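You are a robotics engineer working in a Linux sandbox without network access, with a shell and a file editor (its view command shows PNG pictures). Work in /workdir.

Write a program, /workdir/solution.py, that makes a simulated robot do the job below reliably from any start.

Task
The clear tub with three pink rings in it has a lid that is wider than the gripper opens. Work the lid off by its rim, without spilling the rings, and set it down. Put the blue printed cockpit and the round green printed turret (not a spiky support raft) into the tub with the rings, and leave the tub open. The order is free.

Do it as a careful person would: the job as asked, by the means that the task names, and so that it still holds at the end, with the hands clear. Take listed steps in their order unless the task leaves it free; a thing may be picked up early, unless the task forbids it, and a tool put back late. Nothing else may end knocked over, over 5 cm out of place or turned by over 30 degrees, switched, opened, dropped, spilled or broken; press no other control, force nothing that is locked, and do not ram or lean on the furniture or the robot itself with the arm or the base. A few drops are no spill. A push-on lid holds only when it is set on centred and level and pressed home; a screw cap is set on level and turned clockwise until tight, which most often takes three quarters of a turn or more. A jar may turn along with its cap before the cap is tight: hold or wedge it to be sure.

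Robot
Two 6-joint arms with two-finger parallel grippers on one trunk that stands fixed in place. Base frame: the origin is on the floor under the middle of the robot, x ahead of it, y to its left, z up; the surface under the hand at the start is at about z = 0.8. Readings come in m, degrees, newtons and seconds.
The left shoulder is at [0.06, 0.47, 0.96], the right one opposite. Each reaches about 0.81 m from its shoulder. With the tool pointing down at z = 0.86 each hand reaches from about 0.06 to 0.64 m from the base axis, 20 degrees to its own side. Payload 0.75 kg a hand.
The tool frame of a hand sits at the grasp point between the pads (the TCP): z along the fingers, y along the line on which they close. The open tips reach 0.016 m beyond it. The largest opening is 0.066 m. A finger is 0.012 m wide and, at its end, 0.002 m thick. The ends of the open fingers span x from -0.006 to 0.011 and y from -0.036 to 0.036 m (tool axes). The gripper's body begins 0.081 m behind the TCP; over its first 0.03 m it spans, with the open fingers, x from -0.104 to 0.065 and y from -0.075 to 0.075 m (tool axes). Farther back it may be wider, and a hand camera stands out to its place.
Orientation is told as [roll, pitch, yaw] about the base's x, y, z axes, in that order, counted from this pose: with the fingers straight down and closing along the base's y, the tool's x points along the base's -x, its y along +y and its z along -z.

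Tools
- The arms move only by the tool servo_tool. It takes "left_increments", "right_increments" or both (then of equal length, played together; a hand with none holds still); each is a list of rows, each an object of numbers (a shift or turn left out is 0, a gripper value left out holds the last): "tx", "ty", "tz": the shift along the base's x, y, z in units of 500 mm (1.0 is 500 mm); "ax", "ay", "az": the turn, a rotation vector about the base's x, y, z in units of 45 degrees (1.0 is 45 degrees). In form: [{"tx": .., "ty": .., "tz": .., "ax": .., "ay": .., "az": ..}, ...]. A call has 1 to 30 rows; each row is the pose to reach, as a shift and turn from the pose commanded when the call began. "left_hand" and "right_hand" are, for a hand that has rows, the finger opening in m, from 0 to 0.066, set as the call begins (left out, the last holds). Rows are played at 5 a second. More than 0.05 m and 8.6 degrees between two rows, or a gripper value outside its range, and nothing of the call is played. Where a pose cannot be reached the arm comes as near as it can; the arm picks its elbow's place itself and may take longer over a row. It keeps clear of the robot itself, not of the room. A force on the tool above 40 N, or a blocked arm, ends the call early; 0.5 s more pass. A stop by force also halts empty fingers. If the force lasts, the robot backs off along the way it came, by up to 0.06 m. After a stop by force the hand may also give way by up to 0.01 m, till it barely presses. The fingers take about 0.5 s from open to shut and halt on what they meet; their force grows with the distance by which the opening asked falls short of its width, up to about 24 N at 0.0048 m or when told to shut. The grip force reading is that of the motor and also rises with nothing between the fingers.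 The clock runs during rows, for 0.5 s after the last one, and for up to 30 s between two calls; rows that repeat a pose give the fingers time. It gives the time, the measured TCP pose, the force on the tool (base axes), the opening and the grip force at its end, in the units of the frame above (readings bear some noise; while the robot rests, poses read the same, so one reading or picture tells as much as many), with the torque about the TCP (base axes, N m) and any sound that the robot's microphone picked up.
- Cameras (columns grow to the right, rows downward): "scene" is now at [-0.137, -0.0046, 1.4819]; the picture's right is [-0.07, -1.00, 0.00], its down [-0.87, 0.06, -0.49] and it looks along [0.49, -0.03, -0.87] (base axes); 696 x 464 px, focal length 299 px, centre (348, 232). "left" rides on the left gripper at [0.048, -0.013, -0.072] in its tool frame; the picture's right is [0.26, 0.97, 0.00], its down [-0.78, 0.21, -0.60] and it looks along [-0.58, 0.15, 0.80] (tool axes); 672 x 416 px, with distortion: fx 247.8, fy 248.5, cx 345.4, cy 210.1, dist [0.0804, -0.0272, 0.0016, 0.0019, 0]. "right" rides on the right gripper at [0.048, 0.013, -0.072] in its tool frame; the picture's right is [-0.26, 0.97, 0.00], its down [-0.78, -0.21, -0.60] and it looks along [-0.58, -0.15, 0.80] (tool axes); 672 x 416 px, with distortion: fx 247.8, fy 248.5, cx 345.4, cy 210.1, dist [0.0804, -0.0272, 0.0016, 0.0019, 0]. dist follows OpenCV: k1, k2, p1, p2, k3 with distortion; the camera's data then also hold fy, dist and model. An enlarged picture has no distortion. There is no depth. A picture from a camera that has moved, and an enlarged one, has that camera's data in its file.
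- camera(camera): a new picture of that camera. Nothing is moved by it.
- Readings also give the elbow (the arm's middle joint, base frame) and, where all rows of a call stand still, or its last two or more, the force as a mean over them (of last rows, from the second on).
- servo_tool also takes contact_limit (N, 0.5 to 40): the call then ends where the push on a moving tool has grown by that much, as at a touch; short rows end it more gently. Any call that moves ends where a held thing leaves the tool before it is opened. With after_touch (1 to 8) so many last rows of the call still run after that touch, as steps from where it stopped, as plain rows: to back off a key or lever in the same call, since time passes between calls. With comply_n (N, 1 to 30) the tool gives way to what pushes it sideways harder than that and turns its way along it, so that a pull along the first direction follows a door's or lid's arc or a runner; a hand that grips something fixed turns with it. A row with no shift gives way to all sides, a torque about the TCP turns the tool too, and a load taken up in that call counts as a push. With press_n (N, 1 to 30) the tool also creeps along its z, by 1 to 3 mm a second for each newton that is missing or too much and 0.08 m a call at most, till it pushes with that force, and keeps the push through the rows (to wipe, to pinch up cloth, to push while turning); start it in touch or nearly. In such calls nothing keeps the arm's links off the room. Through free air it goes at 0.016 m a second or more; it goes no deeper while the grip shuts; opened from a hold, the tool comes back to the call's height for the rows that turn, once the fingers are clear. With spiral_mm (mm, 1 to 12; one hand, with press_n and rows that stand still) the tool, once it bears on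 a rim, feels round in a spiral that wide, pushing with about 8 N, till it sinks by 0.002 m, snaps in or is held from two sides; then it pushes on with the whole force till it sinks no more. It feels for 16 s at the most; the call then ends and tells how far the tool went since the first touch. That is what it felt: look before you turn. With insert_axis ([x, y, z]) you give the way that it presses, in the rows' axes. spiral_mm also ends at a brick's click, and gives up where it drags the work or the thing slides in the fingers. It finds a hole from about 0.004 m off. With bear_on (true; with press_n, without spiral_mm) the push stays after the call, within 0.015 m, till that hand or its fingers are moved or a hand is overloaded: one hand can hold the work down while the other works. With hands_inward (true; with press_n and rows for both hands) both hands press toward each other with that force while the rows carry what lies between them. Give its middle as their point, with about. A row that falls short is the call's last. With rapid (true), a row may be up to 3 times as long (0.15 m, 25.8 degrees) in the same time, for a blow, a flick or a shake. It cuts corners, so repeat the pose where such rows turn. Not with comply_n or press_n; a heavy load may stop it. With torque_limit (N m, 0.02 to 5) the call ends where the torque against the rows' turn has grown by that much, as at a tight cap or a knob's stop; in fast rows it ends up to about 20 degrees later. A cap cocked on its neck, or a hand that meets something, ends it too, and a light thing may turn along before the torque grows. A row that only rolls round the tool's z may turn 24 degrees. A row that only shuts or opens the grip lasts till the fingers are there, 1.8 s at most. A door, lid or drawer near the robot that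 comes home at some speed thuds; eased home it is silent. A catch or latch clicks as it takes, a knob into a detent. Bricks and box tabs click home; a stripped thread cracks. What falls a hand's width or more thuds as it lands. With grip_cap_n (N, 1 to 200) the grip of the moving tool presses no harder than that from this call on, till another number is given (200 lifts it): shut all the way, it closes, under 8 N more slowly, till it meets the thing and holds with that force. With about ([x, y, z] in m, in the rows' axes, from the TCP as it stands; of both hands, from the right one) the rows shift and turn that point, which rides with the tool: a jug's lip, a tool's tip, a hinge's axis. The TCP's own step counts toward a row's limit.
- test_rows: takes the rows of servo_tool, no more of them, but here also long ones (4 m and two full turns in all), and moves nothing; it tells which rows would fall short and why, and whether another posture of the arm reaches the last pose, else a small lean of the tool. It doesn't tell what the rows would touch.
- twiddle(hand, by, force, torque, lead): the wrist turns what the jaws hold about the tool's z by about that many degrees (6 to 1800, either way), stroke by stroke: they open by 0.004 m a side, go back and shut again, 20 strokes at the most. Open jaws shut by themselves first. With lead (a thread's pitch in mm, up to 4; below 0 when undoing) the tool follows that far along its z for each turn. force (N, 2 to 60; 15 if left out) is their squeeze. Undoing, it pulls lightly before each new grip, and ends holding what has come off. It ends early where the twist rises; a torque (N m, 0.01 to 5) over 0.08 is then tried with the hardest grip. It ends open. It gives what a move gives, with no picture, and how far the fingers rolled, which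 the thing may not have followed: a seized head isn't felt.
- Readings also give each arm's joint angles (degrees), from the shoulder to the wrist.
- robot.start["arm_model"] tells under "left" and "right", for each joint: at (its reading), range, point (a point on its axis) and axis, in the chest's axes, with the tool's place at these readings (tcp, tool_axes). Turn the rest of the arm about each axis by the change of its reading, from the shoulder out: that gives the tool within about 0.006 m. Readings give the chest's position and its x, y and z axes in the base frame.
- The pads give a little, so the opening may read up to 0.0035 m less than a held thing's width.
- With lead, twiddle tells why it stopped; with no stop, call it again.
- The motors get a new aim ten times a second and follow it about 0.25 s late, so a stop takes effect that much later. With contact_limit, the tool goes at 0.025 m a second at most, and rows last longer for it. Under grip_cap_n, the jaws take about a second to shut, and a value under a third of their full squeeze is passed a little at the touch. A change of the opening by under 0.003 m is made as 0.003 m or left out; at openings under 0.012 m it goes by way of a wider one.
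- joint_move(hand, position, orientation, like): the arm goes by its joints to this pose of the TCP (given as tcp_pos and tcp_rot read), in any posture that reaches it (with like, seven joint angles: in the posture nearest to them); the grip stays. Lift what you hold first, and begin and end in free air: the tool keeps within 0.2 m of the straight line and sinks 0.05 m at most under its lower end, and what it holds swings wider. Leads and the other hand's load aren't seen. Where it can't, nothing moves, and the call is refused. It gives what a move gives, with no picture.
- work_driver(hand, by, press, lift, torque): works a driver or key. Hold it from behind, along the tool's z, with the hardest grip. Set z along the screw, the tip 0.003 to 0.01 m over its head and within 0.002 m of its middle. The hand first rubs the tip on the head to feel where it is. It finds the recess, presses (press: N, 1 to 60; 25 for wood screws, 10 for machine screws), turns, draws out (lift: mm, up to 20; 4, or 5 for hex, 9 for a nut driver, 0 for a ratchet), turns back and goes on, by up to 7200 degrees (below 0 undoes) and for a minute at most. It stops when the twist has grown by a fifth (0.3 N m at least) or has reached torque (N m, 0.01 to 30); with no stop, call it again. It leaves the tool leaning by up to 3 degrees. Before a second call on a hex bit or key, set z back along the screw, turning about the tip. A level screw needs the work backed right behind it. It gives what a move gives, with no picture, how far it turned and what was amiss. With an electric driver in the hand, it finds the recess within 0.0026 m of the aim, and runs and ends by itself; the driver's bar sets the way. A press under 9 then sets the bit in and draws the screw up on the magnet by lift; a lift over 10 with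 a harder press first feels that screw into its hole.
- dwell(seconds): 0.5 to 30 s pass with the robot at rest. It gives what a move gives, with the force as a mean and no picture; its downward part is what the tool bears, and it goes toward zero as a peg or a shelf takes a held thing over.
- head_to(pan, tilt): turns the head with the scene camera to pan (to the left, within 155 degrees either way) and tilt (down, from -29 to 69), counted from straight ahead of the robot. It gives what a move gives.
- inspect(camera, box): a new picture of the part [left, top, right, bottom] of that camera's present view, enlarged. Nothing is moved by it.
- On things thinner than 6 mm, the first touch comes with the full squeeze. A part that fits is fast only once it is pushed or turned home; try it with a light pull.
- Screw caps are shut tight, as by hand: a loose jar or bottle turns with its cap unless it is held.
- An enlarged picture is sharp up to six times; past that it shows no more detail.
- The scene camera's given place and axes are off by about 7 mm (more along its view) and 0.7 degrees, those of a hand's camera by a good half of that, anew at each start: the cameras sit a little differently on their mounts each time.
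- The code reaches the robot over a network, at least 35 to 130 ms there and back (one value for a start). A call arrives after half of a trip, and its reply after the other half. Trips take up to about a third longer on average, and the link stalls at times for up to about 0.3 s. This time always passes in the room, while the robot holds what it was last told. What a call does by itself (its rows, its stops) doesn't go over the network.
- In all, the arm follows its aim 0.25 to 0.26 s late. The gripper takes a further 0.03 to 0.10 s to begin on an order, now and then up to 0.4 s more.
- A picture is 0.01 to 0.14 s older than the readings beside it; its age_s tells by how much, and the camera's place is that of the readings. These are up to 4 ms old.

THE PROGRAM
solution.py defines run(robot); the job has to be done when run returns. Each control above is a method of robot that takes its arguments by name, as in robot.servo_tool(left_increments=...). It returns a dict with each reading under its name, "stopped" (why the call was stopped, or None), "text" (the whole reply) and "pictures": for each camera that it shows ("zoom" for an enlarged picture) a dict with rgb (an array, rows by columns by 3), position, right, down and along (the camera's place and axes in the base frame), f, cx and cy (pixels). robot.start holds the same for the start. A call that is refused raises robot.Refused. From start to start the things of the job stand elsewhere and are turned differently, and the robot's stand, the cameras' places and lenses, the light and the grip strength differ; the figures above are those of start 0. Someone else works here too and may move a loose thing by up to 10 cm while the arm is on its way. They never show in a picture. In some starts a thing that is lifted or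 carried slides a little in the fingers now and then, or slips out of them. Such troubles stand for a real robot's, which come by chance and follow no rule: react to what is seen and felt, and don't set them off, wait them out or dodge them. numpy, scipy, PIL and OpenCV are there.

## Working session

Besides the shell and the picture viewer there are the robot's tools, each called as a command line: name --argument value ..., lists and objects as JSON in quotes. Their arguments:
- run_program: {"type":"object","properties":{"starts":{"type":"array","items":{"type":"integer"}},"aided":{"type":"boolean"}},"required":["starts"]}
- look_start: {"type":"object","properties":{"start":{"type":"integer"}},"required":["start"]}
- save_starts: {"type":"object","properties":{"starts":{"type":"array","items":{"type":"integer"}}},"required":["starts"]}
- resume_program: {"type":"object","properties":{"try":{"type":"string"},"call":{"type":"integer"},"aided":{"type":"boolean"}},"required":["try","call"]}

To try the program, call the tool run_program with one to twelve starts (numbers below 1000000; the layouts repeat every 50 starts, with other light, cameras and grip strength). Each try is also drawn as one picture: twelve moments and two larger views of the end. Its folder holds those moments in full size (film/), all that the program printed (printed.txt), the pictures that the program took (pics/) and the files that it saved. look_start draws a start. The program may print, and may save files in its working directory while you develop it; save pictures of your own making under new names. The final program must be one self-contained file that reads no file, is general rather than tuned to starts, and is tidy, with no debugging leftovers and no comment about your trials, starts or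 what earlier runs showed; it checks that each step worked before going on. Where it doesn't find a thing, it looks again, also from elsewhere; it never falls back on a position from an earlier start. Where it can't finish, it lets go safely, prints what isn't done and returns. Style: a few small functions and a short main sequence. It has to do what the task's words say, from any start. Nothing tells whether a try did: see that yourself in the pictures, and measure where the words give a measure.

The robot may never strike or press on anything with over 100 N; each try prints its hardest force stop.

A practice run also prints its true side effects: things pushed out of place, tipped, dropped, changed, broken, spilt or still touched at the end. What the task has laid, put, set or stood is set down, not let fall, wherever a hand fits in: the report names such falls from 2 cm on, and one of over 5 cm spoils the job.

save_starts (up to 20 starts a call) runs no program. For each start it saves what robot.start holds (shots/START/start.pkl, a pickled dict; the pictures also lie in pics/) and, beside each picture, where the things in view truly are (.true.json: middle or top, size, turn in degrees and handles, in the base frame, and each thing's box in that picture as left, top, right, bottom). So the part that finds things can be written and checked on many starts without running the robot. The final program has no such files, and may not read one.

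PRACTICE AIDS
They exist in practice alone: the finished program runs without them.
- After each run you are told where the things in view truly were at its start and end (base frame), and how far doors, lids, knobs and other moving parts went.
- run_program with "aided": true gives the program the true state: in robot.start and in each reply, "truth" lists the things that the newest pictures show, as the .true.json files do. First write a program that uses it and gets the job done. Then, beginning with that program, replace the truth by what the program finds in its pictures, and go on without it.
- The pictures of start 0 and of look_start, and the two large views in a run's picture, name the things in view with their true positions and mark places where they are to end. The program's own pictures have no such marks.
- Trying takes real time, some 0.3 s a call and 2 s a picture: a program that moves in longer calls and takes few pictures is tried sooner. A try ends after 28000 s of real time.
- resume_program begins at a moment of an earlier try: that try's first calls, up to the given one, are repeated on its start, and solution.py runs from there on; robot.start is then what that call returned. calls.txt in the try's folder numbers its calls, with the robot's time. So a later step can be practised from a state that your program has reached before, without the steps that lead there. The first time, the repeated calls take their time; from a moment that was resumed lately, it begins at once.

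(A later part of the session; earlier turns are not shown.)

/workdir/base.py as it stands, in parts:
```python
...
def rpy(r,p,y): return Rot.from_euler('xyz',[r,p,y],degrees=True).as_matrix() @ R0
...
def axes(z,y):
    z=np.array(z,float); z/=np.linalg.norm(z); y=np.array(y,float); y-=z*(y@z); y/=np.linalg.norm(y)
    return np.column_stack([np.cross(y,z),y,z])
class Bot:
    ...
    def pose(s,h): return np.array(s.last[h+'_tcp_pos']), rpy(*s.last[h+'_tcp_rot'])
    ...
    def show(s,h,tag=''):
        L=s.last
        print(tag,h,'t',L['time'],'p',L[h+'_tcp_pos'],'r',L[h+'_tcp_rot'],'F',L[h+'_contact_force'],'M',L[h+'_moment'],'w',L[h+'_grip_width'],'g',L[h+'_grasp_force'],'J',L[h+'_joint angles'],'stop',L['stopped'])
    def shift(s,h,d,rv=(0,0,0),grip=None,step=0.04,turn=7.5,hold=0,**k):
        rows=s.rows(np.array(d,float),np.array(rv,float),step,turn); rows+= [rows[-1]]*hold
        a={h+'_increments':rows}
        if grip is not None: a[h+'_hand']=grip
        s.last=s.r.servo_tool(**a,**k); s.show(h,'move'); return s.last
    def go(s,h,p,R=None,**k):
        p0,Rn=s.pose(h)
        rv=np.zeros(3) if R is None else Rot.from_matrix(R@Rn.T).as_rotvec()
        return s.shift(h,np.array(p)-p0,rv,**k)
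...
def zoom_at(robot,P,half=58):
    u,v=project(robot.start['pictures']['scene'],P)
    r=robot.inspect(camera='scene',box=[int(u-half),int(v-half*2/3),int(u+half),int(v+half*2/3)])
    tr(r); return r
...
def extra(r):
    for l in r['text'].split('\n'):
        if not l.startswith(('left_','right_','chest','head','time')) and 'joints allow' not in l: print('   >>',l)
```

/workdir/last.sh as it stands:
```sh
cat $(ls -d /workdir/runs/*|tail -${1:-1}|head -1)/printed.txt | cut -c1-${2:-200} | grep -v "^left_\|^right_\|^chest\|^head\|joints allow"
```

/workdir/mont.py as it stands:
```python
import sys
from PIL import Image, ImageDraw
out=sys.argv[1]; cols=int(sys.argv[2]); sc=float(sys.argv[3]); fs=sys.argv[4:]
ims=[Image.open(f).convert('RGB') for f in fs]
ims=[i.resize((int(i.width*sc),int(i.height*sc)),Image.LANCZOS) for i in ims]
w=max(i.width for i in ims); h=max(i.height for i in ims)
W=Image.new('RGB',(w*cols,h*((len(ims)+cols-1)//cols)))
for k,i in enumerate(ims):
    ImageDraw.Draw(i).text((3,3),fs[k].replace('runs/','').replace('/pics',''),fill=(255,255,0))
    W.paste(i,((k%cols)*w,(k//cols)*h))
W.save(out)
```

View /workdir/pics/a.png

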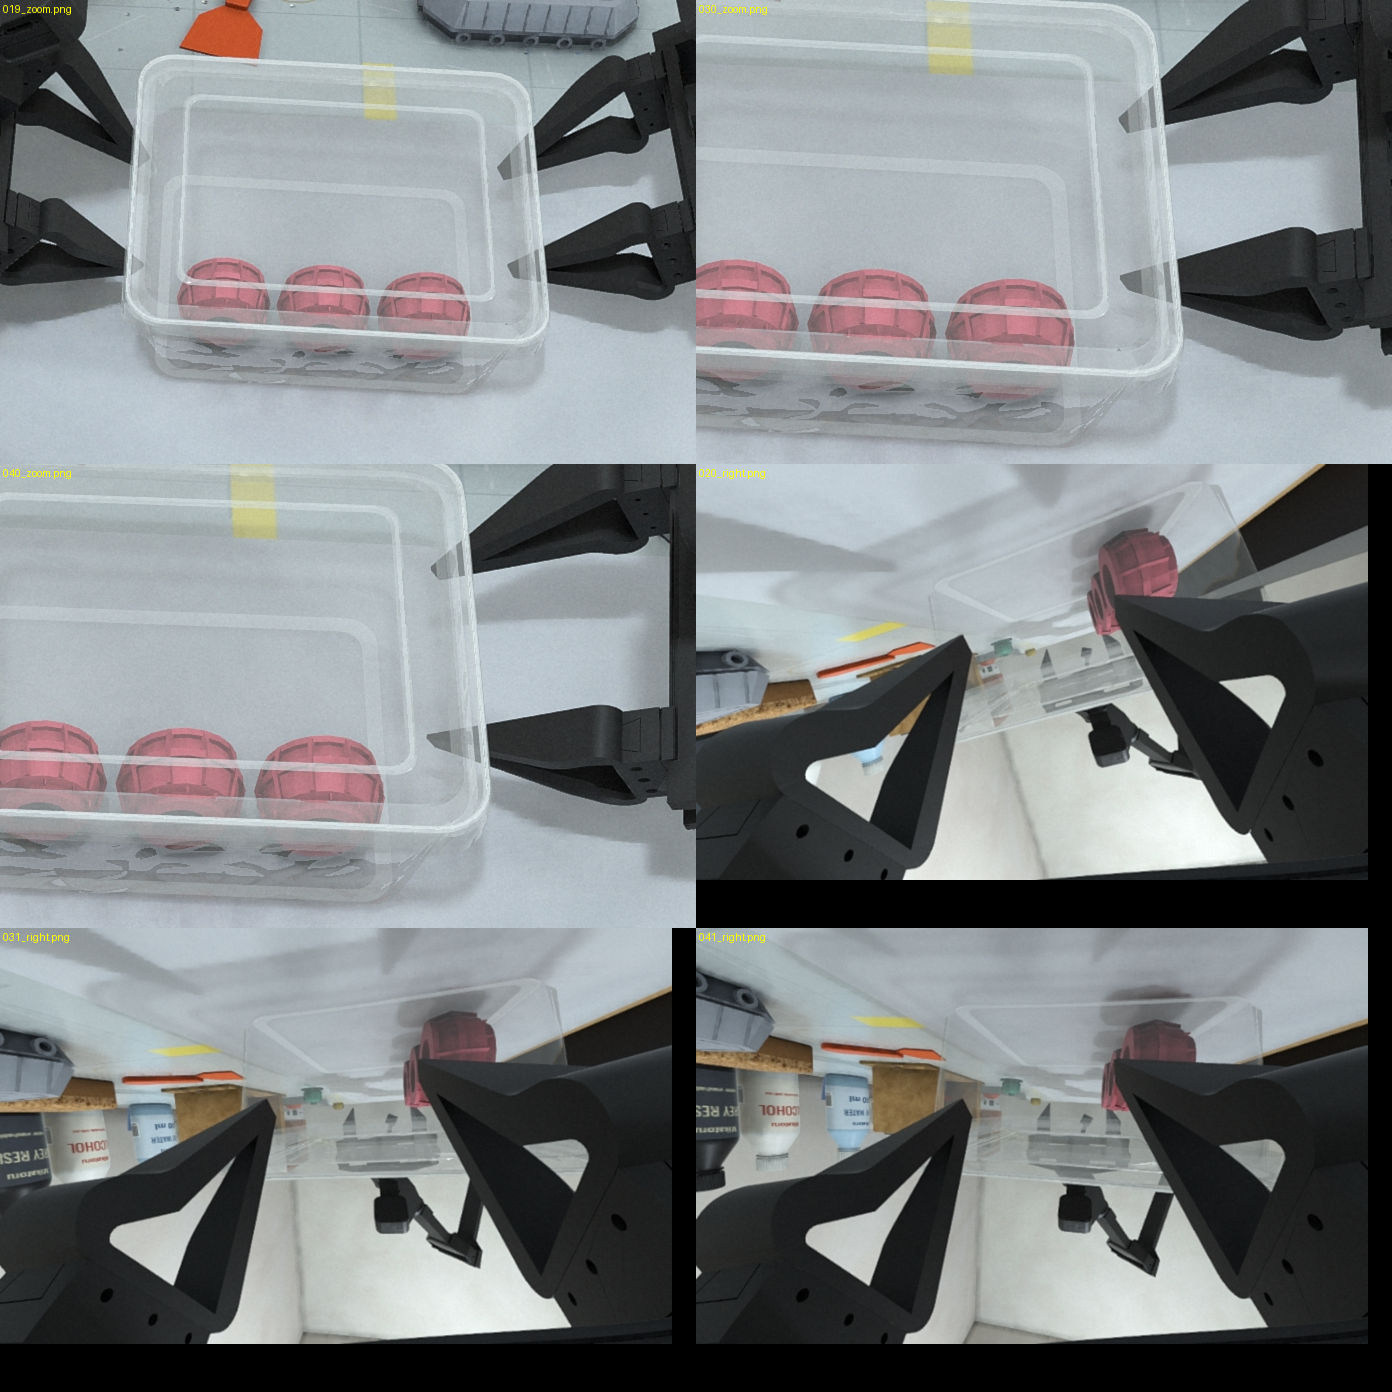

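```bash
cd /workdir; cat > pnp.py <<'E'
import json,pickle,numpy as np,cv2,itertools
from scipy.optimize import least_squares
from scipy.spatial.transform import Rotation as Rot
from base import *
def proj(cam,P,dp=np.zeros(3),rv=np.zeros(3)):
    M=Rot.from_rotvec(rv).as_matrix()@np.column_stack([cam['right'],cam['down'],cam['along']])
    q=(P-(np.array(cam['position'])+dp))@M
    K=np.array([[cam['f'],0,cam['cx']],[0,cam.get('fy',cam['f']),cam['cy']],[0,0,1]])
    return cv2.projectPoints(q.reshape(-1,1,3),np.zeros(3),np.zeros(3),K,np.array(cam.get('dist',[0]*5),float))[0].reshape(-1,2)
def corners(t):
    c=np.array(list(itertools.product([-.5,.5],repeat=3)))*t['size']
    return c@Rot.from_euler('z',t['yaw'],degrees=True).as_matrix().T+t['centre']
def fit(cam,things,W,H):
    T=[t for t in things if 'box' in t and t['tilt']==0]
    def res(x):
        r=[]
        for t in T:
            uv=proj(cam,corners(t),x[:3],x[3:]); b=np.r_[uv.min(0),uv.max(0)]
            ok=np.array([t['box'][0]>1,t['box'][1]>1,t['box'][2]<W-2,t['box'][3]<H-2])
            r+=list((b-t['box'])[ok])
        return np.r_[r,x[:3]*10]
    s=least_squares(res,np.zeros(6),loss='soft_l1')
    return s.x,np.median(abs(s.fun)),len(T)
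if __name__=='__main__':
  np.set_printoptions(precision=1,suppress=True,linewidth=200)
  for s in range(20):
    d=pickle.load(open(f'shots/{s}/start.pkl','rb')); out=f'{s:2d}'
    for c in ['scene','left','right']:
        cam=d['pictures'][c]; H,W=cam['rgb'].shape[:2]
        x,e,n=fit(cam,json.load(open(f'shots/{s}/pics/000_{c}.true.json'))['things'],W,H)
        dp=x[:3]
        if c!='scene':
            arm=np.array(d[c+'_tcp_pos'])-cam['position']; dp=dp+Rot.from_rotvec(x[3:]).apply(arm)-arm
        out+=f' | {c} {dp*1000} {np.degrees(x[3:])} e{e:.1f}'
    print(out)
E
python3 pnp.py
```

```text
 0 | scene [-19.6  -1.3   2.1] [-0.8 -1.2 -1. ] e0.9 | left [57.3 40.  48. ] [ 0.4  8.4 -6.2] e2.9 | right [ 1.2 10.7  5.9] [-1.7 -1.6  3.5] e2.8
 1 | scene [-12.2  15.8   1.6] [-1.4 -1.  -0.6] e0.8 | left [ 25.4 -21.2  35.8] [0.2 5.5 1.1] e2.3 | right [9.1 6.9 8.9] [-1.4  2.2 -1.1] e3.7
 2 | scene [-19.6   9.6  14.3] [-0.   0.4 -0.1] e1.3 | left [ 2.  -7.4  3.9] [-0.9 -0.3 -1.7] e2.1 | right [5.5 9.5 1.3] [-2.1 -4.  -1.6] e2.3
 3 | scene [-18.7  -1.4 -11.5] [-0.7 -0.7 -0.2] e1.2 | left [-3.  -1.9  0.2] [ 0.5 -0.5 -3. ] e2.1 | right [-4.5  0.2 21.7] [-0.8 -2.3 -4.3] e4.1
 4 | scene [-28.   21.8  -1.1] [-0.8 -1.6 -0.3] e1.0 | left [29.6  1.9 26.2] [ 2.5  4.8 -1.8] e1.2 | right [-12.9  -5.7  13.3] [ 5.5  3.6 -2.1] e2.4
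 5 | scene [-9.1 12.8 22.5] [-1.   0.2  0.3] e0.7 | left [18.  -0.7 13. ] [-0.6  4.8 -1.1] e2.2 | right [-5.5 -5.5 19.1] [-2.1 -1.5  3.2] e3.6
 6 | scene [-20.7 -31.3  -2.1] [ 1.9 -0.3  0.6] e0.8 | left [ -8.9 -11.1   8.6] [-0.1  1.5 -1.6] e1.8 | right [-12.2   6.4   4.2] [ 2.2 -0.3 -3.7] e1.8
 7 | scene [ 13.9 -38.9  28.3] [2.9 1.8 0.5] e1.2 | left [ -3.4 -11.9  16.7] [-3.2  4.  -8.2] e1.9 | right [-12.2   2.3   3. ] [-0.7  0.5 -6.6] e0.9
 8 | scene [-1.7  6.7  9.6] [-0.2  0.1 -0.2] e0.6 | left [22.6 16.1 30.7] [ 0.4  7.4 -1.6] e3.2 | right [-4.3  4.1 12.2] [-6.6 -5.9 -0. ] e3.3
 9 | scene [-17.9  -1.9  -6.2] [ 0.7 -0.7  0.7] e0.5 | left [35.7 25.1 50.9] [-0.6  9.2  6. ] e2.6 | right [-0.8  1.1  3.8] [-0.8 -0.1 -0.4] e3.9
10 | scene [-23.7  16.5  22.7] [-1.3 -0.3 -0.5] e1.5 | left [21.8 -2.4 49.1] [ 1.1  7.5 -3.8] e1.6 | right [-7.7 -0.9  3.2] [ 3.  -0.2  2.1] e2.3
11 | scene [-12.9   8.4   1.1] [ 0.8 -0.8 -0.1] e0.9 | left [-12.3  14.1   8.4] [-0.1  0.5  0.2] e3.5 | right [ 4.6 -4.6 26.1] [-2.3  3.3  3. ] e3.4
12 | scene [-20.9  12.   13.3] [-0.2 -0.6 -0.3] e0.9 | left [ 3.5  7.  17.9] [-2.3  3.3  0.7] e3.3 | right [-2.   8.2  3.3] [-1.3 -0.3  3.2] e2.1
13 | scene [-24.9   8.1  -4.3] [-0.5 -0.8  0.1] e1.2 | left [-14.9   6.7   3. ] [-3.5  1.3  1.6] e2.1 | right [ 8.6 -6.2 -7.9] [-6.4 -4.5  4.2] e1.7
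14 | scene [ 4.1  8.4 -8.6] [-0.6 -0.5  0.5] e1.2 | left [-3.3  8.7  3.3] [-3.5  0.2 -2.7] e3.2 | right [-14.9   2.1  18.7] [-3.9 -5.4 -2.7] e4.5
15 | scene [-9.5 -0.6 12.7] [-0.5 -0.  -0.1] e1.3 | left [ 2.  -5.  15.3] [-1.9  1.4  0.9] e2.5 | right [-3.8  6.6  4.6] [ 0.5 -0.8 -1.1] e3.7
16 | scene [-17.6  28.5  -0.9] [-2.2 -1.2 -0.3] e0.9 | left [  5.3 -20.1  23.5] [ 0.3 -1.6 -3.4] e2.2 | right [-5.3  5.1 -8.9] [-2.5 -1.4 -0.8] e1.1
17 | scene [-20.1  -1.7   3.3] [ 0.6 -1.4 -0. ] e1.3 | left [ 0.9  0.1 14.3] [-0.8  1.7 -2.8] e2.8 | right [-7.4  2.7 15.9] [ 0.7 -4.  -0.6] e3.5
18 | scene [-20.8   3.4   4.4] [-0.5  0.1  0.2] e1.3 | left [10.  11.8 -1.7] [3.7 1.5 0.4] e2.3 | right [-7.5 -1.5  5.7] [-3.5 -0.3  2.1] e3.1
19 | scene [-4.2  1.7 -7.5] [-0.5 -0.3 -0.2] e1.0 | left [14.   5.5 39.6] [-4.2  6.8 -0.8] e2.9 | right [-3.8 -5.2 10.4] [ 0.4 -0.2  1.9] e2.3
```

```bash
cd /workdir; cat > e6.py <<'E'
def run(robot):
    b=Bot(robot)
    tub=[np.array(t['centre']) for t in robot.start['truth'] if t['name']=='print tub'][0]
    zoom_at(robot,tub+[0,0,0.03],80)
    th=np.radians(35)
    zl=np.array([0,-np.cos(th),-np.sin(th)]); RL=axes(zl,[1,0,0])
    GL=np.array([tub[0]-0.013,tub[1]+0.092,0.838+0.006])-0.016*zl
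    th=20; R=rpy(90-th,0,0); z=R[:,2]
    E=np.array([tub[0]+0.005,tub[1]-0.1025,0.8695+0.009])
    b.go('left',GL+[0,0.05,0.14],RL)
    # feel the lid's top with the upper finger
    up=R@np.array([0,0.033,0.016])
    G=E+[0,0.012,0.0055+0.02]-up
    b.go('right',G+[0,-0.03,0.08],R,grip=0.066); b.go('right',G,R); b.go('right',G,R)
    r=b.shift('right',[0,0,0],hold=14,press_n=3,insert_axis=[0,0,-1]); extra(r)
    p,Rn=b.pose('right'); top=(p+Rn@np.array([0,0.033,0.016]))[2]; print('lid top reads',top)
    zoom_at(robot,E,58)
    E[2]=top-0.0055
    G=E+(0.008-0.016)*z
    b.go('right',G+[0,-0.012,0.004],R,step=0.01); b.go('right',G+[0,-0.012,0],R,grip=0.03)
    b.go('left',GL+[0,0.03,0.01],RL); b.go('left',GL+[0,0.02,0],RL); b.go('left',GL+[0,0.003,0],RL,step=0.01)
    r=b.shift('right',[0,0,0],hold=12,press_n=3,insert_axis=[0,1,0]); extra(r)
    zoom_at(robot,tub+[0,0,0.03],80)
    b.shift('right',[0,-0.003,0])
    b.shift('right',[0,0,0],grip=0.0,hold=4)
    zoom_at(robot,tub+[0,0,0.03],80); robot.camera(camera='right')
    r=b.shift('left',[0,0,0],hold=10,press_n=12,insert_axis=[0,-1,0]); extra(r); b.show('right')
    for i in range(7):
        p,Rn=b.pose('left')
        A=Rn@np.array([0,0.034,0.016])
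        r=b.shift('left',[0,0,0],rv=[0,np.radians(5),0],turn=1.3,about=list(map(float,A)),press_n=12,insert_axis=[0,-1,0]); extra(r); b.show('right')
        zoom_at(robot,tub+[0,0,0.03],80)
        if 'pop' in r['text']: break
    extra(b.shift('left',[0,0.04,0],step=0.01)); extra(b.shift('left',[0,0.06,0.12]))
    zoom_at(robot,tub+[0,0,0.03],80)
    extra(b.shift('right',[0,0,0.035],step=0.005))
    zoom_at(robot,tub+[0,0,0.03],80); robot.camera(camera='right')
    extra(b.shift('right',[-0.02,-0.24,0],step=0.015))
    zoom_at(robot,tub+[0,-0.2,0.03],110)
E
cat base.py e6.py > solution.py
```

```text
(no output)
```

run_program --starts '[1]' --aided true

```text
start 1: the program ran to its end; ended at 48 s after 41 calls; force stops 2, the hardest at 40 N; side effects: print tub was pushed out of place; print tub/cap is still touched; picture: runs/008_start1/film.png
truly, at the start (base frame, m): print tub middle [0.33, -0.2, 0.836], turned -90.0 degrees; printed cockpit middle [0.328, 0.091, 0.812], turned -130.0 degrees; printed turret middle [0.423, 0.075, 0.814], turned 180.0 degrees; print tub lid middle [0.33, -0.2, 0.87], turned -90.0 degrees; printed collar middle [0.293, -0.201, 0.825], turned -91.0 degrees; printed collar middle [0.294, -0.149, 0.825], turned -91.0 degrees; printed collar middle [0.293, -0.253, 0.825], turned -91.0 degrees; support raft middle [0.485, 0.105, 0.81], turned -110.0 degrees; turret print middle [0.59, 0.032, 0.921], turned -90.0 degrees; cockpit print middle [0.59, -0.03, 0.918], turned -90.0 degrees; loaded build plate middle [0.59, 0.0, 0.856], turned -90.0 degrees; printed cockpit middle [0.57, 0.21, 0.814], turned -70.0 degrees; plastic scraper middle [0.548, -0.159, 0.803], turned -15.0 degrees; printed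 hull middle [0.55, -0.33, 0.815], turned -90.0 degrees; steel parts tray middle [0.57, 0.25, 0.81], turned -88.0 degrees; support raft middle [0.485, -0.425, 0.812], turned -50.0 degrees
truly, at the end (base frame, m): print tub middle [0.31, -0.457, 0.858], turned -83.0 degrees; printed cockpit middle [0.328, 0.091, 0.812], turned -130.0 degrees; printed turret middle [0.423, 0.075, 0.814], turned 180.0 degrees; printed collar middle [0.279, -0.515, 0.861], turned -84.0 degrees; print tub lid middle [0.309, -0.448, 0.891], turned -83.0 degrees; printed collar middle [0.274, -0.464, 0.848], turned -84.0 degrees; printed collar middle [0.269, -0.413, 0.834], turned -84.0 degrees; masking tape middle [0.49, -0.575, 0.809], turned -90.0 degrees; sponge middle [0.51, -0.66, 0.816]; support raft middle [0.485, -0.425, 0.812], turned -50.0 degrees; support raft middle [0.485, 0.105, 0.81], turned -110.0 degrees; cockpit print middle [0.59, -0.03, 0.918], turned -90.0 degrees; turret print middle [0.59, 0.032, 0.921], turned -90.0 degrees; loaded build plate middle [0.59, 0.0, 0.856], turned -90.0 degrees; beaker middle [0.59, -0.5, 0.845], turned -90.0 degrees; plastic scraper middle [0.548, -0.159, 0.803], turned -15.0 degrees
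 force on the tool passed its limit at 40 N (the readings are from after the stop); the commanded pose is now the measured one
 right t 36.5 p [0.3475, -0.3232, 0.8847] r [69.9, -2.0, -2.5] F [0.1, -2.7, -1.7] M [0.36, -0.02, 0.16] w 0.0106 g 33.0 J [-8.4, 18.7, 0.0, 136.2, 76.6, 74.0, -66.0] stop stopped in row 4 (left hand): the force on the tool passed its limit at 40 N (the readings are from after the stop); the commanded pose is now the measured one
      print tub [0.329, -0.212, 0.841] yaw -83.0 tilt 3 [0.799, 0.882]
      print tub lid [0.329, -0.21, 0.875] yaw -83.0 tilt 3 [0.863, 0.886]
move left t 38.1 p [0.3365, -0.1121, 0.8361] r [-38.5, -43.3, -61.6] F [-16.3, 31.1, 3.3] M [-0.03, -0.37, -0.13] w 0.0659 g 0.1 J [52.0, 54.0, 0.0, 63.4, 66.2, 50.2, -65.4] stop None
   >> stops so far: 2, the hardest at 40 N
 right t 38.1 p [0.3502, -0.3281, 0.8843] r [69.7, -2.3, -3.4] F [-0.1, -12.5, -0.3] M [0.33, -0.06, 0.46] w 0.0106 g 32.6 J [-9.3, 18.7, 0.0, 136.2, 76.6, 73.8, -66.4] stop None
      print tub [0.332, -0.217, 0.841] yaw -83.0 tilt 3 [0.799, 0.882]
      print tub lid [0.332, -0.215, 0.874] yaw -83.0 tilt 3 [0.863, 0.886]
move left t 39.6 p [0.3306, -0.0839, 0.8371] r [-41.0, -43.3, -59.0] F [12.3, -18.5, -5.9] M [-0.05, -0.26, 0.1] w 0.0659 g 0.1 J [50.3, 49.1, 0.0, 74.1, 72.1, 49.8, -72.8] stop None
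   >> stops so far: 2, the hardest at 40 N
move left t 41.0 p [0.3363, -0.025, 0.9563] r [-41.3, -43.0, -58.5] F [13.3, -14.2, -2.6] M [-0.11, -0.14, 0.29] w 0.0659 g 0.0 J [45.3, 30.4, 0.0, 83.8, 64.7, 57.2, -63.9] stop None
   >> stops so far: 2, the hardest at 40 N
      print tub [0.328, -0.213, 0.841] yaw -82.0 tilt 3 [0.799, 0.882]
      print tub lid [0.328, -0.211, 0.874] yaw -82.0 tilt 3 [0.863, 0.886]
move right t 43.6 p [0.3462, -0.3232, 0.913] r [69.9, -1.1, -2.7] F [1.3, 0.6, -11.2] M [-0.3, -0.19, -0.27] w 0.0099 g 33.0 J [-8.3, 13.0, 0.0, 136.2, 75.0, 75.6, -59.3] stop None
   >> stops so far: 2, the hardest at 40 N
      print tub [0.327, -0.218, 0.856] yaw -83.0 tilt 12 [0.798, 0.913]
      print tub lid [0.327, -0.211, 0.889] yaw -83.0 tilt 12 [0.859, 0.919]
move right t 47.9 p [0.327, -0.5597, 0.9204] r [70.3, -2.2, -2.6] F [-8.2, 10.5, 1.9] M [-0.29, -0.16, -0.23] w 0.0099 g 33.1 J [-47.3, 24.0, 0.0, 113.8, 43.6, 101.0, -62.8] stop None
   >> stops so far: 2, the hardest at 40 N
      print tub [0.31, -0.457, 0.858] yaw -83.0 tilt 15 [0.798, 0.918]
      print tub lid [0.309, -0.448, 0.891] yaw -83.0 tilt 15 [0.857, 0.924]
```

```bash
cd /workdir; ./last.sh 1 170; cd $(ls -d runs/*|tail -1)/pics; python3 /workdir/mont.py /workdir/pics/a.png 2 1 $(ls *zoom.png | sed -n '2p;4p') $(ls *zoom.png | tail -4)
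```

```text
      print tub [0.33, -0.2, 0.836] yaw -90.0 tilt 0 [0.8, 0.872]
      print tub lid [0.33, -0.2, 0.87] yaw -90.0 tilt 0 [0.864, 0.875]
move left t 3.5 p [0.314, -0.0413, 0.9932] r [-1.7, -54.1, -89.5] F [-11.4, 13.0, -2.1] M [-0.02, -0.29, 0.2] w 0.0659 g 0.1 J [53.5, 19.6, 0.0, 92.5, 58.7, 35.8, -76.6] 
move right t 6.1 p [0.3349, -0.3482, 0.9639] r [69.7, -0.3, -0.3] F [4.2, 0.7, 4.7] M [-0.32, -0.04, -0.1] w 0.0659 g 0.1 J [-13.5, 3.9, 0.0, 133.9, 66.9, 83.4, -49.2] st
move right t 7.3 p [0.3349, -0.3182, 0.88] r [70.7, 0.0, -0.4] F [5.1, -2.2, 3.6] M [0.25, 0.07, 0.21] w 0.0659 g 0.0 J [-7.6, 19.9, 0.0, 136.9, 75.6, 75.1, -66.2] stop N
move right t 8.2 p [0.3336, -0.3164, 0.8773] r [70.7, 0.5, -0.1] F [-2.5, -0.8, 5.6] M [0.35, 0.06, 0.03] w 0.0659 g 0.1 J [-7.2, 20.5, 0.0, 136.9, 75.7, 75.0, -66.3] sto
move right t 11.8 p [0.3312, -0.3159, 0.8578] r [70.7, 0.9, 0.0] F [-7.8, -0.4, 6.9] M [0.28, 0.09, 0.21] w 0.0659 g 0.1 J [-7.2, 24.5, 0.0, 136.8, 76.6, 74.1, -69.9] sto
lid top reads 0.8836540111801018
      print tub [0.33, -0.2, 0.836] yaw -90.0 tilt 0 [0.8, 0.872]
      print tub lid [0.33, -0.2, 0.87] yaw -90.0 tilt 0 [0.864, 0.875]
move right t 13.1 p [0.3325, -0.3198, 0.876] r [69.5, 1.1, 0.1] F [-3.3, 2.1, -9.2] M [-0.31, -0.09, -0.27] w 0.0659 g 0.1 J [-7.7, 20.0, 0.0, 136.8, 74.2, 74.5, -64.9] s
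move right t 14.4 p [0.3349, -0.322, 0.8805] r [70.1, 0.5, 0.1] F [-3.3, 2.4, -9.5] M [-0.31, -0.04, -0.24] w 0.03 g 0.0 J [-8.2, 19.6, 0.0, 136.3, 74.0, 75.3, -64.8] sto
move left t 15.8 p [0.3183, -0.0651, 0.8682] r [0.7, -55.6, -90.9] F [1.5, -0.2, 4.4] M [-0.1, 0.12, -0.33] w 0.0659 g 0.0 J [55.1, 34.8, 0.0, 94.8, 89.5, 28.2, -111.5] s
move left t 16.7 p [0.3146, -0.0707, 0.8473] r [-0.7, -54.6, -89.3] F [-6.7, 13.8, 5.9] M [-0.09, 0.15, -0.32] w 0.0659 g 0.1 J [56.0, 37.7, 0.0, 93.7, 91.3, 27.2, -112.4
move left t 18.1 p [0.3175, -0.0925, 0.8536] r [-0.6, -54.8, -89.3] F [-6.4, 13.0, 5.5] M [-0.07, 0.15, -0.34] w 0.0659 g 0.1 J [57.2, 39.8, 0.0, 87.9, 85.2, 26.3, -104.7
move right t 21.3 p [0.338, -0.3085, 0.8824] r [70.1, -0.1, 0.2] F [4.5, -3.1, -8.3] M [0.29, 0.04, 0.3] w 0.03 g 0.3 J [-5.4, 19.4, 0.0, 136.2, 76.5, 74.3, -64.8] stop N
      print tub [0.33, -0.198, 0.836] yaw -90.0 tilt 0 [0.8, 0.872]
      print tub lid [0.33, -0.198, 0.87] yaw -90.0 tilt 0 [0.864, 0.875]
move right t 22.2 p [0.3378, -0.3089, 0.8825] r [70.1, -0.2, 0.3] F [6.8, 0.9, -10.6] M [-0.01, -0.03, -0.16] w 0.03 g 0.4 J [-5.5, 19.3, 0.0, 136.2, 76.3, 74.3, -64.8] s
move right t 24.0 p [0.338, -0.3095, 0.8828] r [70.1, -0.3, 0.2] F [9.5, 0.6, -3.2] M [-0.19, -0.07, 0.04] w 0.0106 g 32.9 J [-5.6, 19.3, 0.0, 136.2, 76.4, 74.3, -64.9] s
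      print tub [0.33, -0.197, 0.84] yaw -90.0 tilt 3 [0.8, 0.881]
      print tub lid [0.33, -0.196, 0.874] yaw -90.0 tilt 3 [0.863, 0.884]
move left t 27.2 p [0.3221, -0.1019, 0.8536] r [0.8, -54.7, -90.8] F [-12.1, 33.0, 10.4] M [-0.04, 0.41, -0.75] w 0.0659 g 0.1 J [57.4, 41.3, 0.0, 84.7, 81.9, 26.2, -101.
 right t 27.2 p [0.3427, -0.3166, 0.8849] r [70.2, -0.8, -1.4] F [6.2, -14.7, -5.2] M [0.19, 0.02, 0.4] w 0.0104 g 33.0 J [-7.1, 18.8, 0.0, 136.3, 76.5, 74.3, -65.1] stop
move left t 28.7 p [0.3226, -0.1011, 0.8508] r [-6.6, -53.7, -84.7] F [-14.2, 28.8, 7.0] M [0.02, -0.14, 0.01] w 0.0659 g 0.1 J [56.6, 42.4, 0.0, 82.9, 77.7, 29.3, -94.5]
 right t 28.7 p [0.3428, -0.3167, 0.885] r [70.2, -0.8, -1.4] F [6.5, -13.5, -5.6] M [0.08, 0.01, 0.29] w 0.0104 g 32.2 J [-7.1, 18.8, 0.0, 136.3, 76.6, 74.3, -65.1] stop
      print tub [0.335, -0.205, 0.841] yaw -89.0 tilt 3 [0.799, 0.883]
      print tub lid [0.335, -0.203, 0.875] yaw -89.0 tilt 3 [0.863, 0.887]
move left t 30.4 p [0.3225, -0.1006, 0.8476] r [-14.6, -52.6, -78.4] F [-16.0, 33.0, 4.8] M [0.0, -0.16, -0.11] w 0.0659 g 0.0 J [55.6, 43.7, 0.0, 80.9, 75.5, 33.2, -89.0
 right t 30.4 p [0.343, -0.3167, 0.8851] r [70.2, -0.9, -1.4] F [6.2, -13.6, -4.4] M [0.13, -0.03, 0.35] w 0.0104 g 32.7 J [-7.1, 18.8, 0.0, 136.3, 76.6, 74.3, -65.1] sto
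      print tub [0.333, -0.205, 0.841] yaw -88.0 tilt 3 [0.799, 0.883]
      print tub lid [0.333, -0.203, 0.875] yaw -88.0 tilt 3 [0.863, 0.887]
move left t 31.9 p [0.3248, -0.1021, 0.8463] r [-22.0, -50.9, -72.5] F [-14.4, 32.3, 2.3] M [0.09, -0.37, -0.25] w 0.0659 g 0.0 J [54.7, 45.4, 0.0, 78.0, 73.2, 37.0, -83.
 right t 31.9 p [0.343, -0.3167, 0.8852] r [70.2, -1.3, -1.3] F [5.1, -14.2, -4.9] M [0.18, -0.07, 0.3] w 0.0104 g 32.4 J [-7.1, 18.8, 0.0, 136.3, 76.6, 74.3, -65.5] stop
      print tub [0.327, -0.206, 0.841] yaw -85.0 tilt 4 [0.799, 0.883]
      print tub lid [0.327, -0.203, 0.875] yaw -85.0 tilt 4 [0.863, 0.887]
move left t 33.2 p [0.326, -0.1027, 0.8451] r [-24.9, -50.0, -70.1] F [3.1, -2.5, -1.1] M [-0.08, 0.3, -0.26] w 0.0659 g 0.0 J [54.2, 46.2, 0.0, 76.6, 72.3, 38.7, -80.4] 
   >> stops so far: 1, the hardest at 40 N
   >> stopped in row 3 (left hand): the force on the tool passed its limit at 40 N (the readings are from after the stop); the commanded pose is now the measured one
 right t 33.2 p [0.3438, -0.3176, 0.8852] r [70.1, -1.4, -1.5] F [0.3, -3.7, -1.3] M [0.41, 0.0, 0.22] w 0.0106 g 33.4 J [-7.3, 18.7, 0.0, 136.2, 76.6, 74.3, -65.6] stop 
      print tub [0.327, -0.207, 0.841] yaw -84.0 tilt 4 [0.799, 0.883]
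      print tub lid [0.326, -0.205, 0.875] yaw -84.0 tilt 4 [0.863, 0.887]
move left t 34.7 p [0.3292, -0.1074, 0.8404] r [-29.4, -47.9, -67.0] F [-16.7, 31.7, 2.6] M [-0.11, -0.21, 0.09] w 0.0659 g 0.1 J [53.7, 48.8, 0.0, 72.4, 69.6, 41.9, -74.
   >> stops so far: 1, the hardest at 40 N
 right t 34.7 p [0.3463, -0.3222, 0.8848] r [70.0, -1.8, -2.2] F [-0.4, -12.7, -0.8] M [0.37, -0.01, 0.44] w 0.0106 g 33.1 J [-8.1, 18.7, 0.0, 136.2, 76.6, 74.1, -65.9] s
      print tub [0.329, -0.211, 0.841] yaw -84.0 tilt 3 [0.799, 0.882]
      print tub lid [0.329, -0.209, 0.875] yaw -84.0 tilt 3 [0.863, 0.886]
move left t 36.5 p [0.3318, -0.1073, 0.8403] r [-34.9, -45.6, -63.4] F [-0.4, 0.2, -1.0] M [-0.11, 0.12, -0.06] w 0.0659 g 0.1 J [52.6, 50.7, 0.0, 69.1, 68.5, 46.2, -70.5
   >> stops so far: 2, the hardest at 40 N
   >> stopped in row 4 (left hand): the force on the tool passed its limit at 40 N (the readings are from after the stop); the commanded pose is now the measured one
 right t 36.5 p [0.3475, -0.3232, 0.8847] r [69.9, -2.0, -2.5] F [0.1, -2.7, -1.7] M [0.36, -0.02, 0.16] w 0.0106 g 33.0 J [-8.4, 18.7, 0.0, 136.2, 76.6, 74.0, -66.0] sto
      print tub [0.329, -0.212, 0.841] yaw -83.0 tilt 3 [0.799, 0.882]
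      print tub lid [0.329, -0.21, 0.875] yaw -83.0 tilt 3 [0.863, 0.886]
move left t 38.1 p [0.3365, -0.1121, 0.8361] r [-38.5, -43.3, -61.6] F [-16.3, 31.1, 3.3] M [-0.03, -0.37, -0.13] w 0.0659 g 0.1 J [52.0, 54.0, 0.0, 63.4, 66.2, 50.2, -65
   >> stops so far: 2, the hardest at 40 N
 right t 38.1 p [0.3502, -0.3281, 0.8843] r [69.7, -2.3, -3.4] F [-0.1, -12.5, -0.3] M [0.33, -0.06, 0.46] w 0.0106 g 32.6 J [-9.3, 18.7, 0.0, 136.2, 76.6, 73.8, -66.4] s
      print tub [0.332, -0.217, 0.841] yaw -83.0 tilt 3 [0.799, 0.882]
      print tub lid [0.332, -0.215, 0.874] yaw -83.0 tilt 3 [0.863, 0.886]
move left t 39.6 p [0.3306, -0.0839, 0.8371] r [-41.0, -43.3, -59.0] F [12.3, -18.5, -5.9] M [-0.05, -0.26, 0.1] w 0.0659 g 0.1 J [50.3, 49.1, 0.0, 74.1, 72.1, 49.8, -72.
   >> stops so far: 2, the hardest at 40 N
move left t 41.0 p [0.3363, -0.025, 0.9563] r [-41.3, -43.0, -58.5] F [13.3, -14.2, -2.6] M [-0.11, -0.14, 0.29] w 0.0659 g 0.0 J [45.3, 30.4, 0.0, 83.8, 64.7, 57.2, -63.
   >> stops so far: 2, the hardest at 40 N
      print tub [0.328, -0.213, 0.841] yaw -82.0 tilt 3 [0.799, 0.882]
      print tub lid [0.328, -0.211, 0.874] yaw -82.0 tilt 3 [0.863, 0.886]
move right t 43.6 p [0.3462, -0.3232, 0.913] r [69.9, -1.1, -2.7] F [1.3, 0.6, -11.2] M [-0.3, -0.19, -0.27] w 0.0099 g 33.0 J [-8.3, 13.0, 0.0, 136.2, 75.0, 75.6, -59.3]
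   >> stops so far: 2, the hardest at 40 N
      print tub [0.327, -0.218, 0.856] yaw -83.0 tilt 12 [0.798, 0.913]
      print tub lid [0.327, -0.211, 0.889] yaw -83.0 tilt 12 [0.859, 0.919]
move right t 47.9 p [0.327, -0.5597, 0.9204] r [70.3, -2.2, -2.6] F [-8.2, 10.5, 1.9] M [-0.29, -0.16, -0.23] w 0.0099 g 33.1 J [-47.3, 24.0, 0.0, 113.8, 43.6, 101.0, -62
   >> stops so far: 2, the hardest at 40 N
      print tub [0.31, -0.457, 0.858] yaw -83.0 tilt 15 [0.798, 0.918]
      print tub lid [0.309, -0.448, 0.891] yaw -83.0 tilt 15 [0.857, 0.924]
```

View /workdir/pics/a.png

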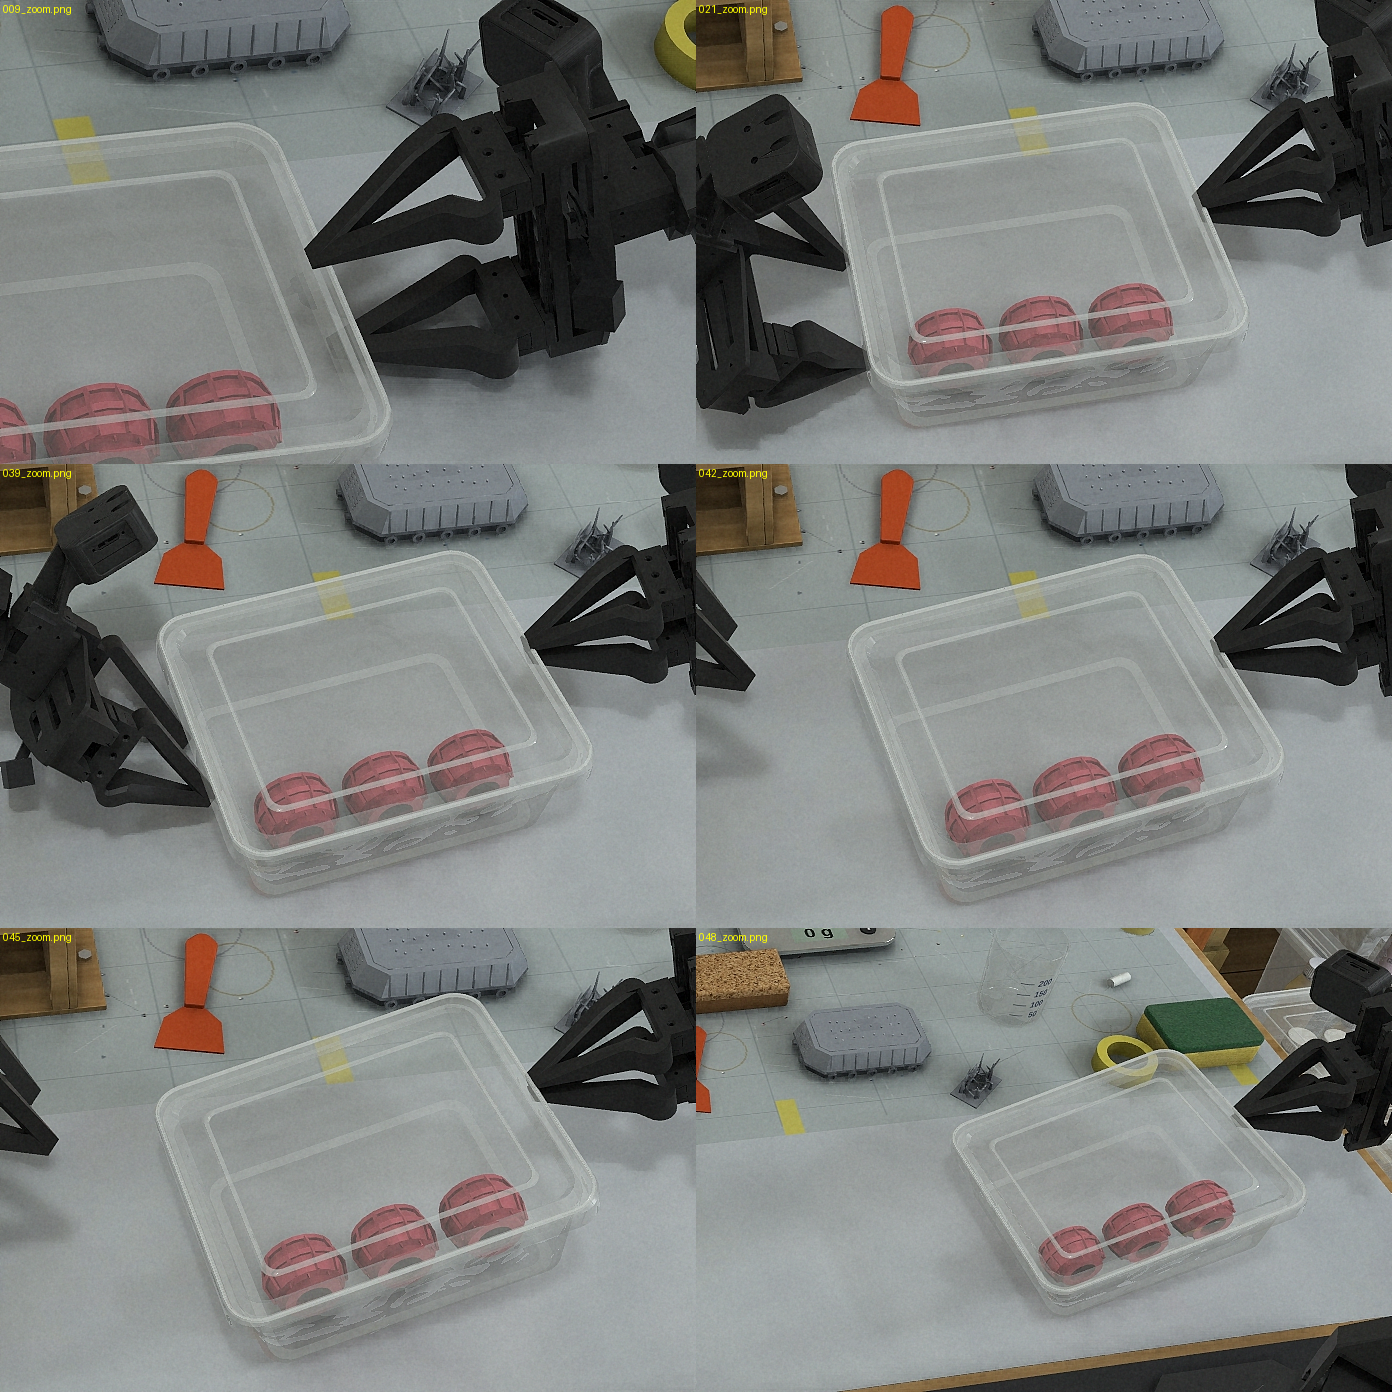

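```bash
cd /workdir; cat >> base.py <<'E'
def settle(b,h,p,R,tol=0.0015,n=5,**k):
    for i in range(n):
        b.go(h,p,R,**k)
        if np.linalg.norm(b.pose(h)[0]-p)<tol: break
def turn(ax,deg): return Rot.from_rotvec(np.radians(deg)*np.array(ax,float)).as_matrix()
def tip(b,h,side): 
    p,R=b.pose(h); return p+R@np.array([0,side*b.last[h+'_grip_width']/2,0.016])
E
sed -i "s/'J',L\[h+'_joint angles'\],'stop',L\['stopped'\])/'J',[round(j) for j in L[h+'_joint angles']],(L['stopped'] or '')[:40])/" base.py
cat > e7.py <<'E'
def run(robot):
    b=Bot(robot)
    tub=[np.array(t['centre']) for t in robot.start['truth'] if t['name']=='print tub'][0]
    th=np.radians(40)
    zl=np.array([0,-np.cos(th),-np.sin(th)]); RL=axes(zl,[1,0,0])
    GL=np.array([tub[0]+0.005,tub[1]+0.091,0.836+0.006])-0.016*zl
    th=np.radians(30)
    zr=np.array([0,np.cos(th),-np.sin(th)]); RR=turn([0,1,0],8)@axes(zr,[-1,0,0])
    A=RR@np.array([0,-0.033,0.016])
    b.go('left',GL+[0,0.03,0.14],RL,grip=0.0)
    P=np.array([tub[0]+0.02,tub[1]-0.085,0.875+0.03])-A
    b.go('right',P+[0,-0.03,0.08],RR,grip=0.066); settle(b,'right',P,RR,0.004)
    r=b.shift('right',[0,0,0],hold=14,press_n=2,insert_axis=[0,0,-1]); extra(r)
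    dz=tip(b,'right',-1)[2]-0.005-0.875; print('dz',dz)
    b.go('right',P+[0,-0.01,0],RR); b.go('right',P+[0,-0.04,0],RR)
    P=np.array([tub[0]+0.02,tub[1]-0.091-0.022,0.835+dz])-A
    settle(b,'right',P,RR,0.002)
    b.go('left',GL+[0,0.03,0.01],RL); settle(b,'left',GL+[0,0.025,0],RL,0.003); b.go('left',GL+[0,0.002,0],RL,step=0.01)
    zoom_at(robot,tub+[0,0,0.03],80)
    r=b.shift('right',[0,0,0],hold=16,press_n=PRESS,insert_axis=[0,1,0]); extra(r); b.show('left')
    b.last=robot.dwell(seconds=1); b.show('right')
    zoom_at(robot,tub+[0,0,0.03],80)
    for i in range(8):
        p,Rn=b.pose('right')
        r=b.shift('right',[0,0,0.002],rv=[0,np.radians(4),0],turn=2,about=list(map(float,Rn@np.array([0,-0.033,0.016])))); extra(r)
        print('   A',tip(b,'right',-1).round(4),'B',tip(b,'right',1).round(4), b.last['left_contact_force'])
        if 'pop' in r['text']: break
    zoom_at(robot,tub+[0,0,0.03],80)
    extra(b.shift('right',[0,-0.045,-0.004],step=0.01))
    zoom_at(robot,tub+[0,0,0.03],80)
    th=20; R=rpy(90-th,0,0); z=R[:,2]
    E=np.array([tub[0],tub[1]-0.1025,0.8695+dz])
    G=E+(0.008-0.016)*z
    b.go('right',G+[0,-0.04,0.03],R,grip=0.036); settle(b,'right',G+[0,-0.02,0],R,0.002)
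    r=b.shift('right',[0,0,0],hold=12,press_n=2,insert_axis=[0,1,0]); extra(r)
    zoom_at(robot,tub+[0,0,0.03],80)
    extra(b.shift('left',[0,0.04,0],step=0.01)); extra(b.shift('left',[0,0.06,0.14]))
    extra(b.shift('right',[0,0,0],grip=0.0,hold=4))
    zoom_at(robot,tub+[0,0,0.03],80)
    extra(b.shift('right',[0,0,0.035],step=0.005))
    zoom_at(robot,tub+[0,0,0.03],80); robot.camera(camera='right')
PRESS=10
E
cat base.py e7.py > solution.py
```

```text
(no output)
```

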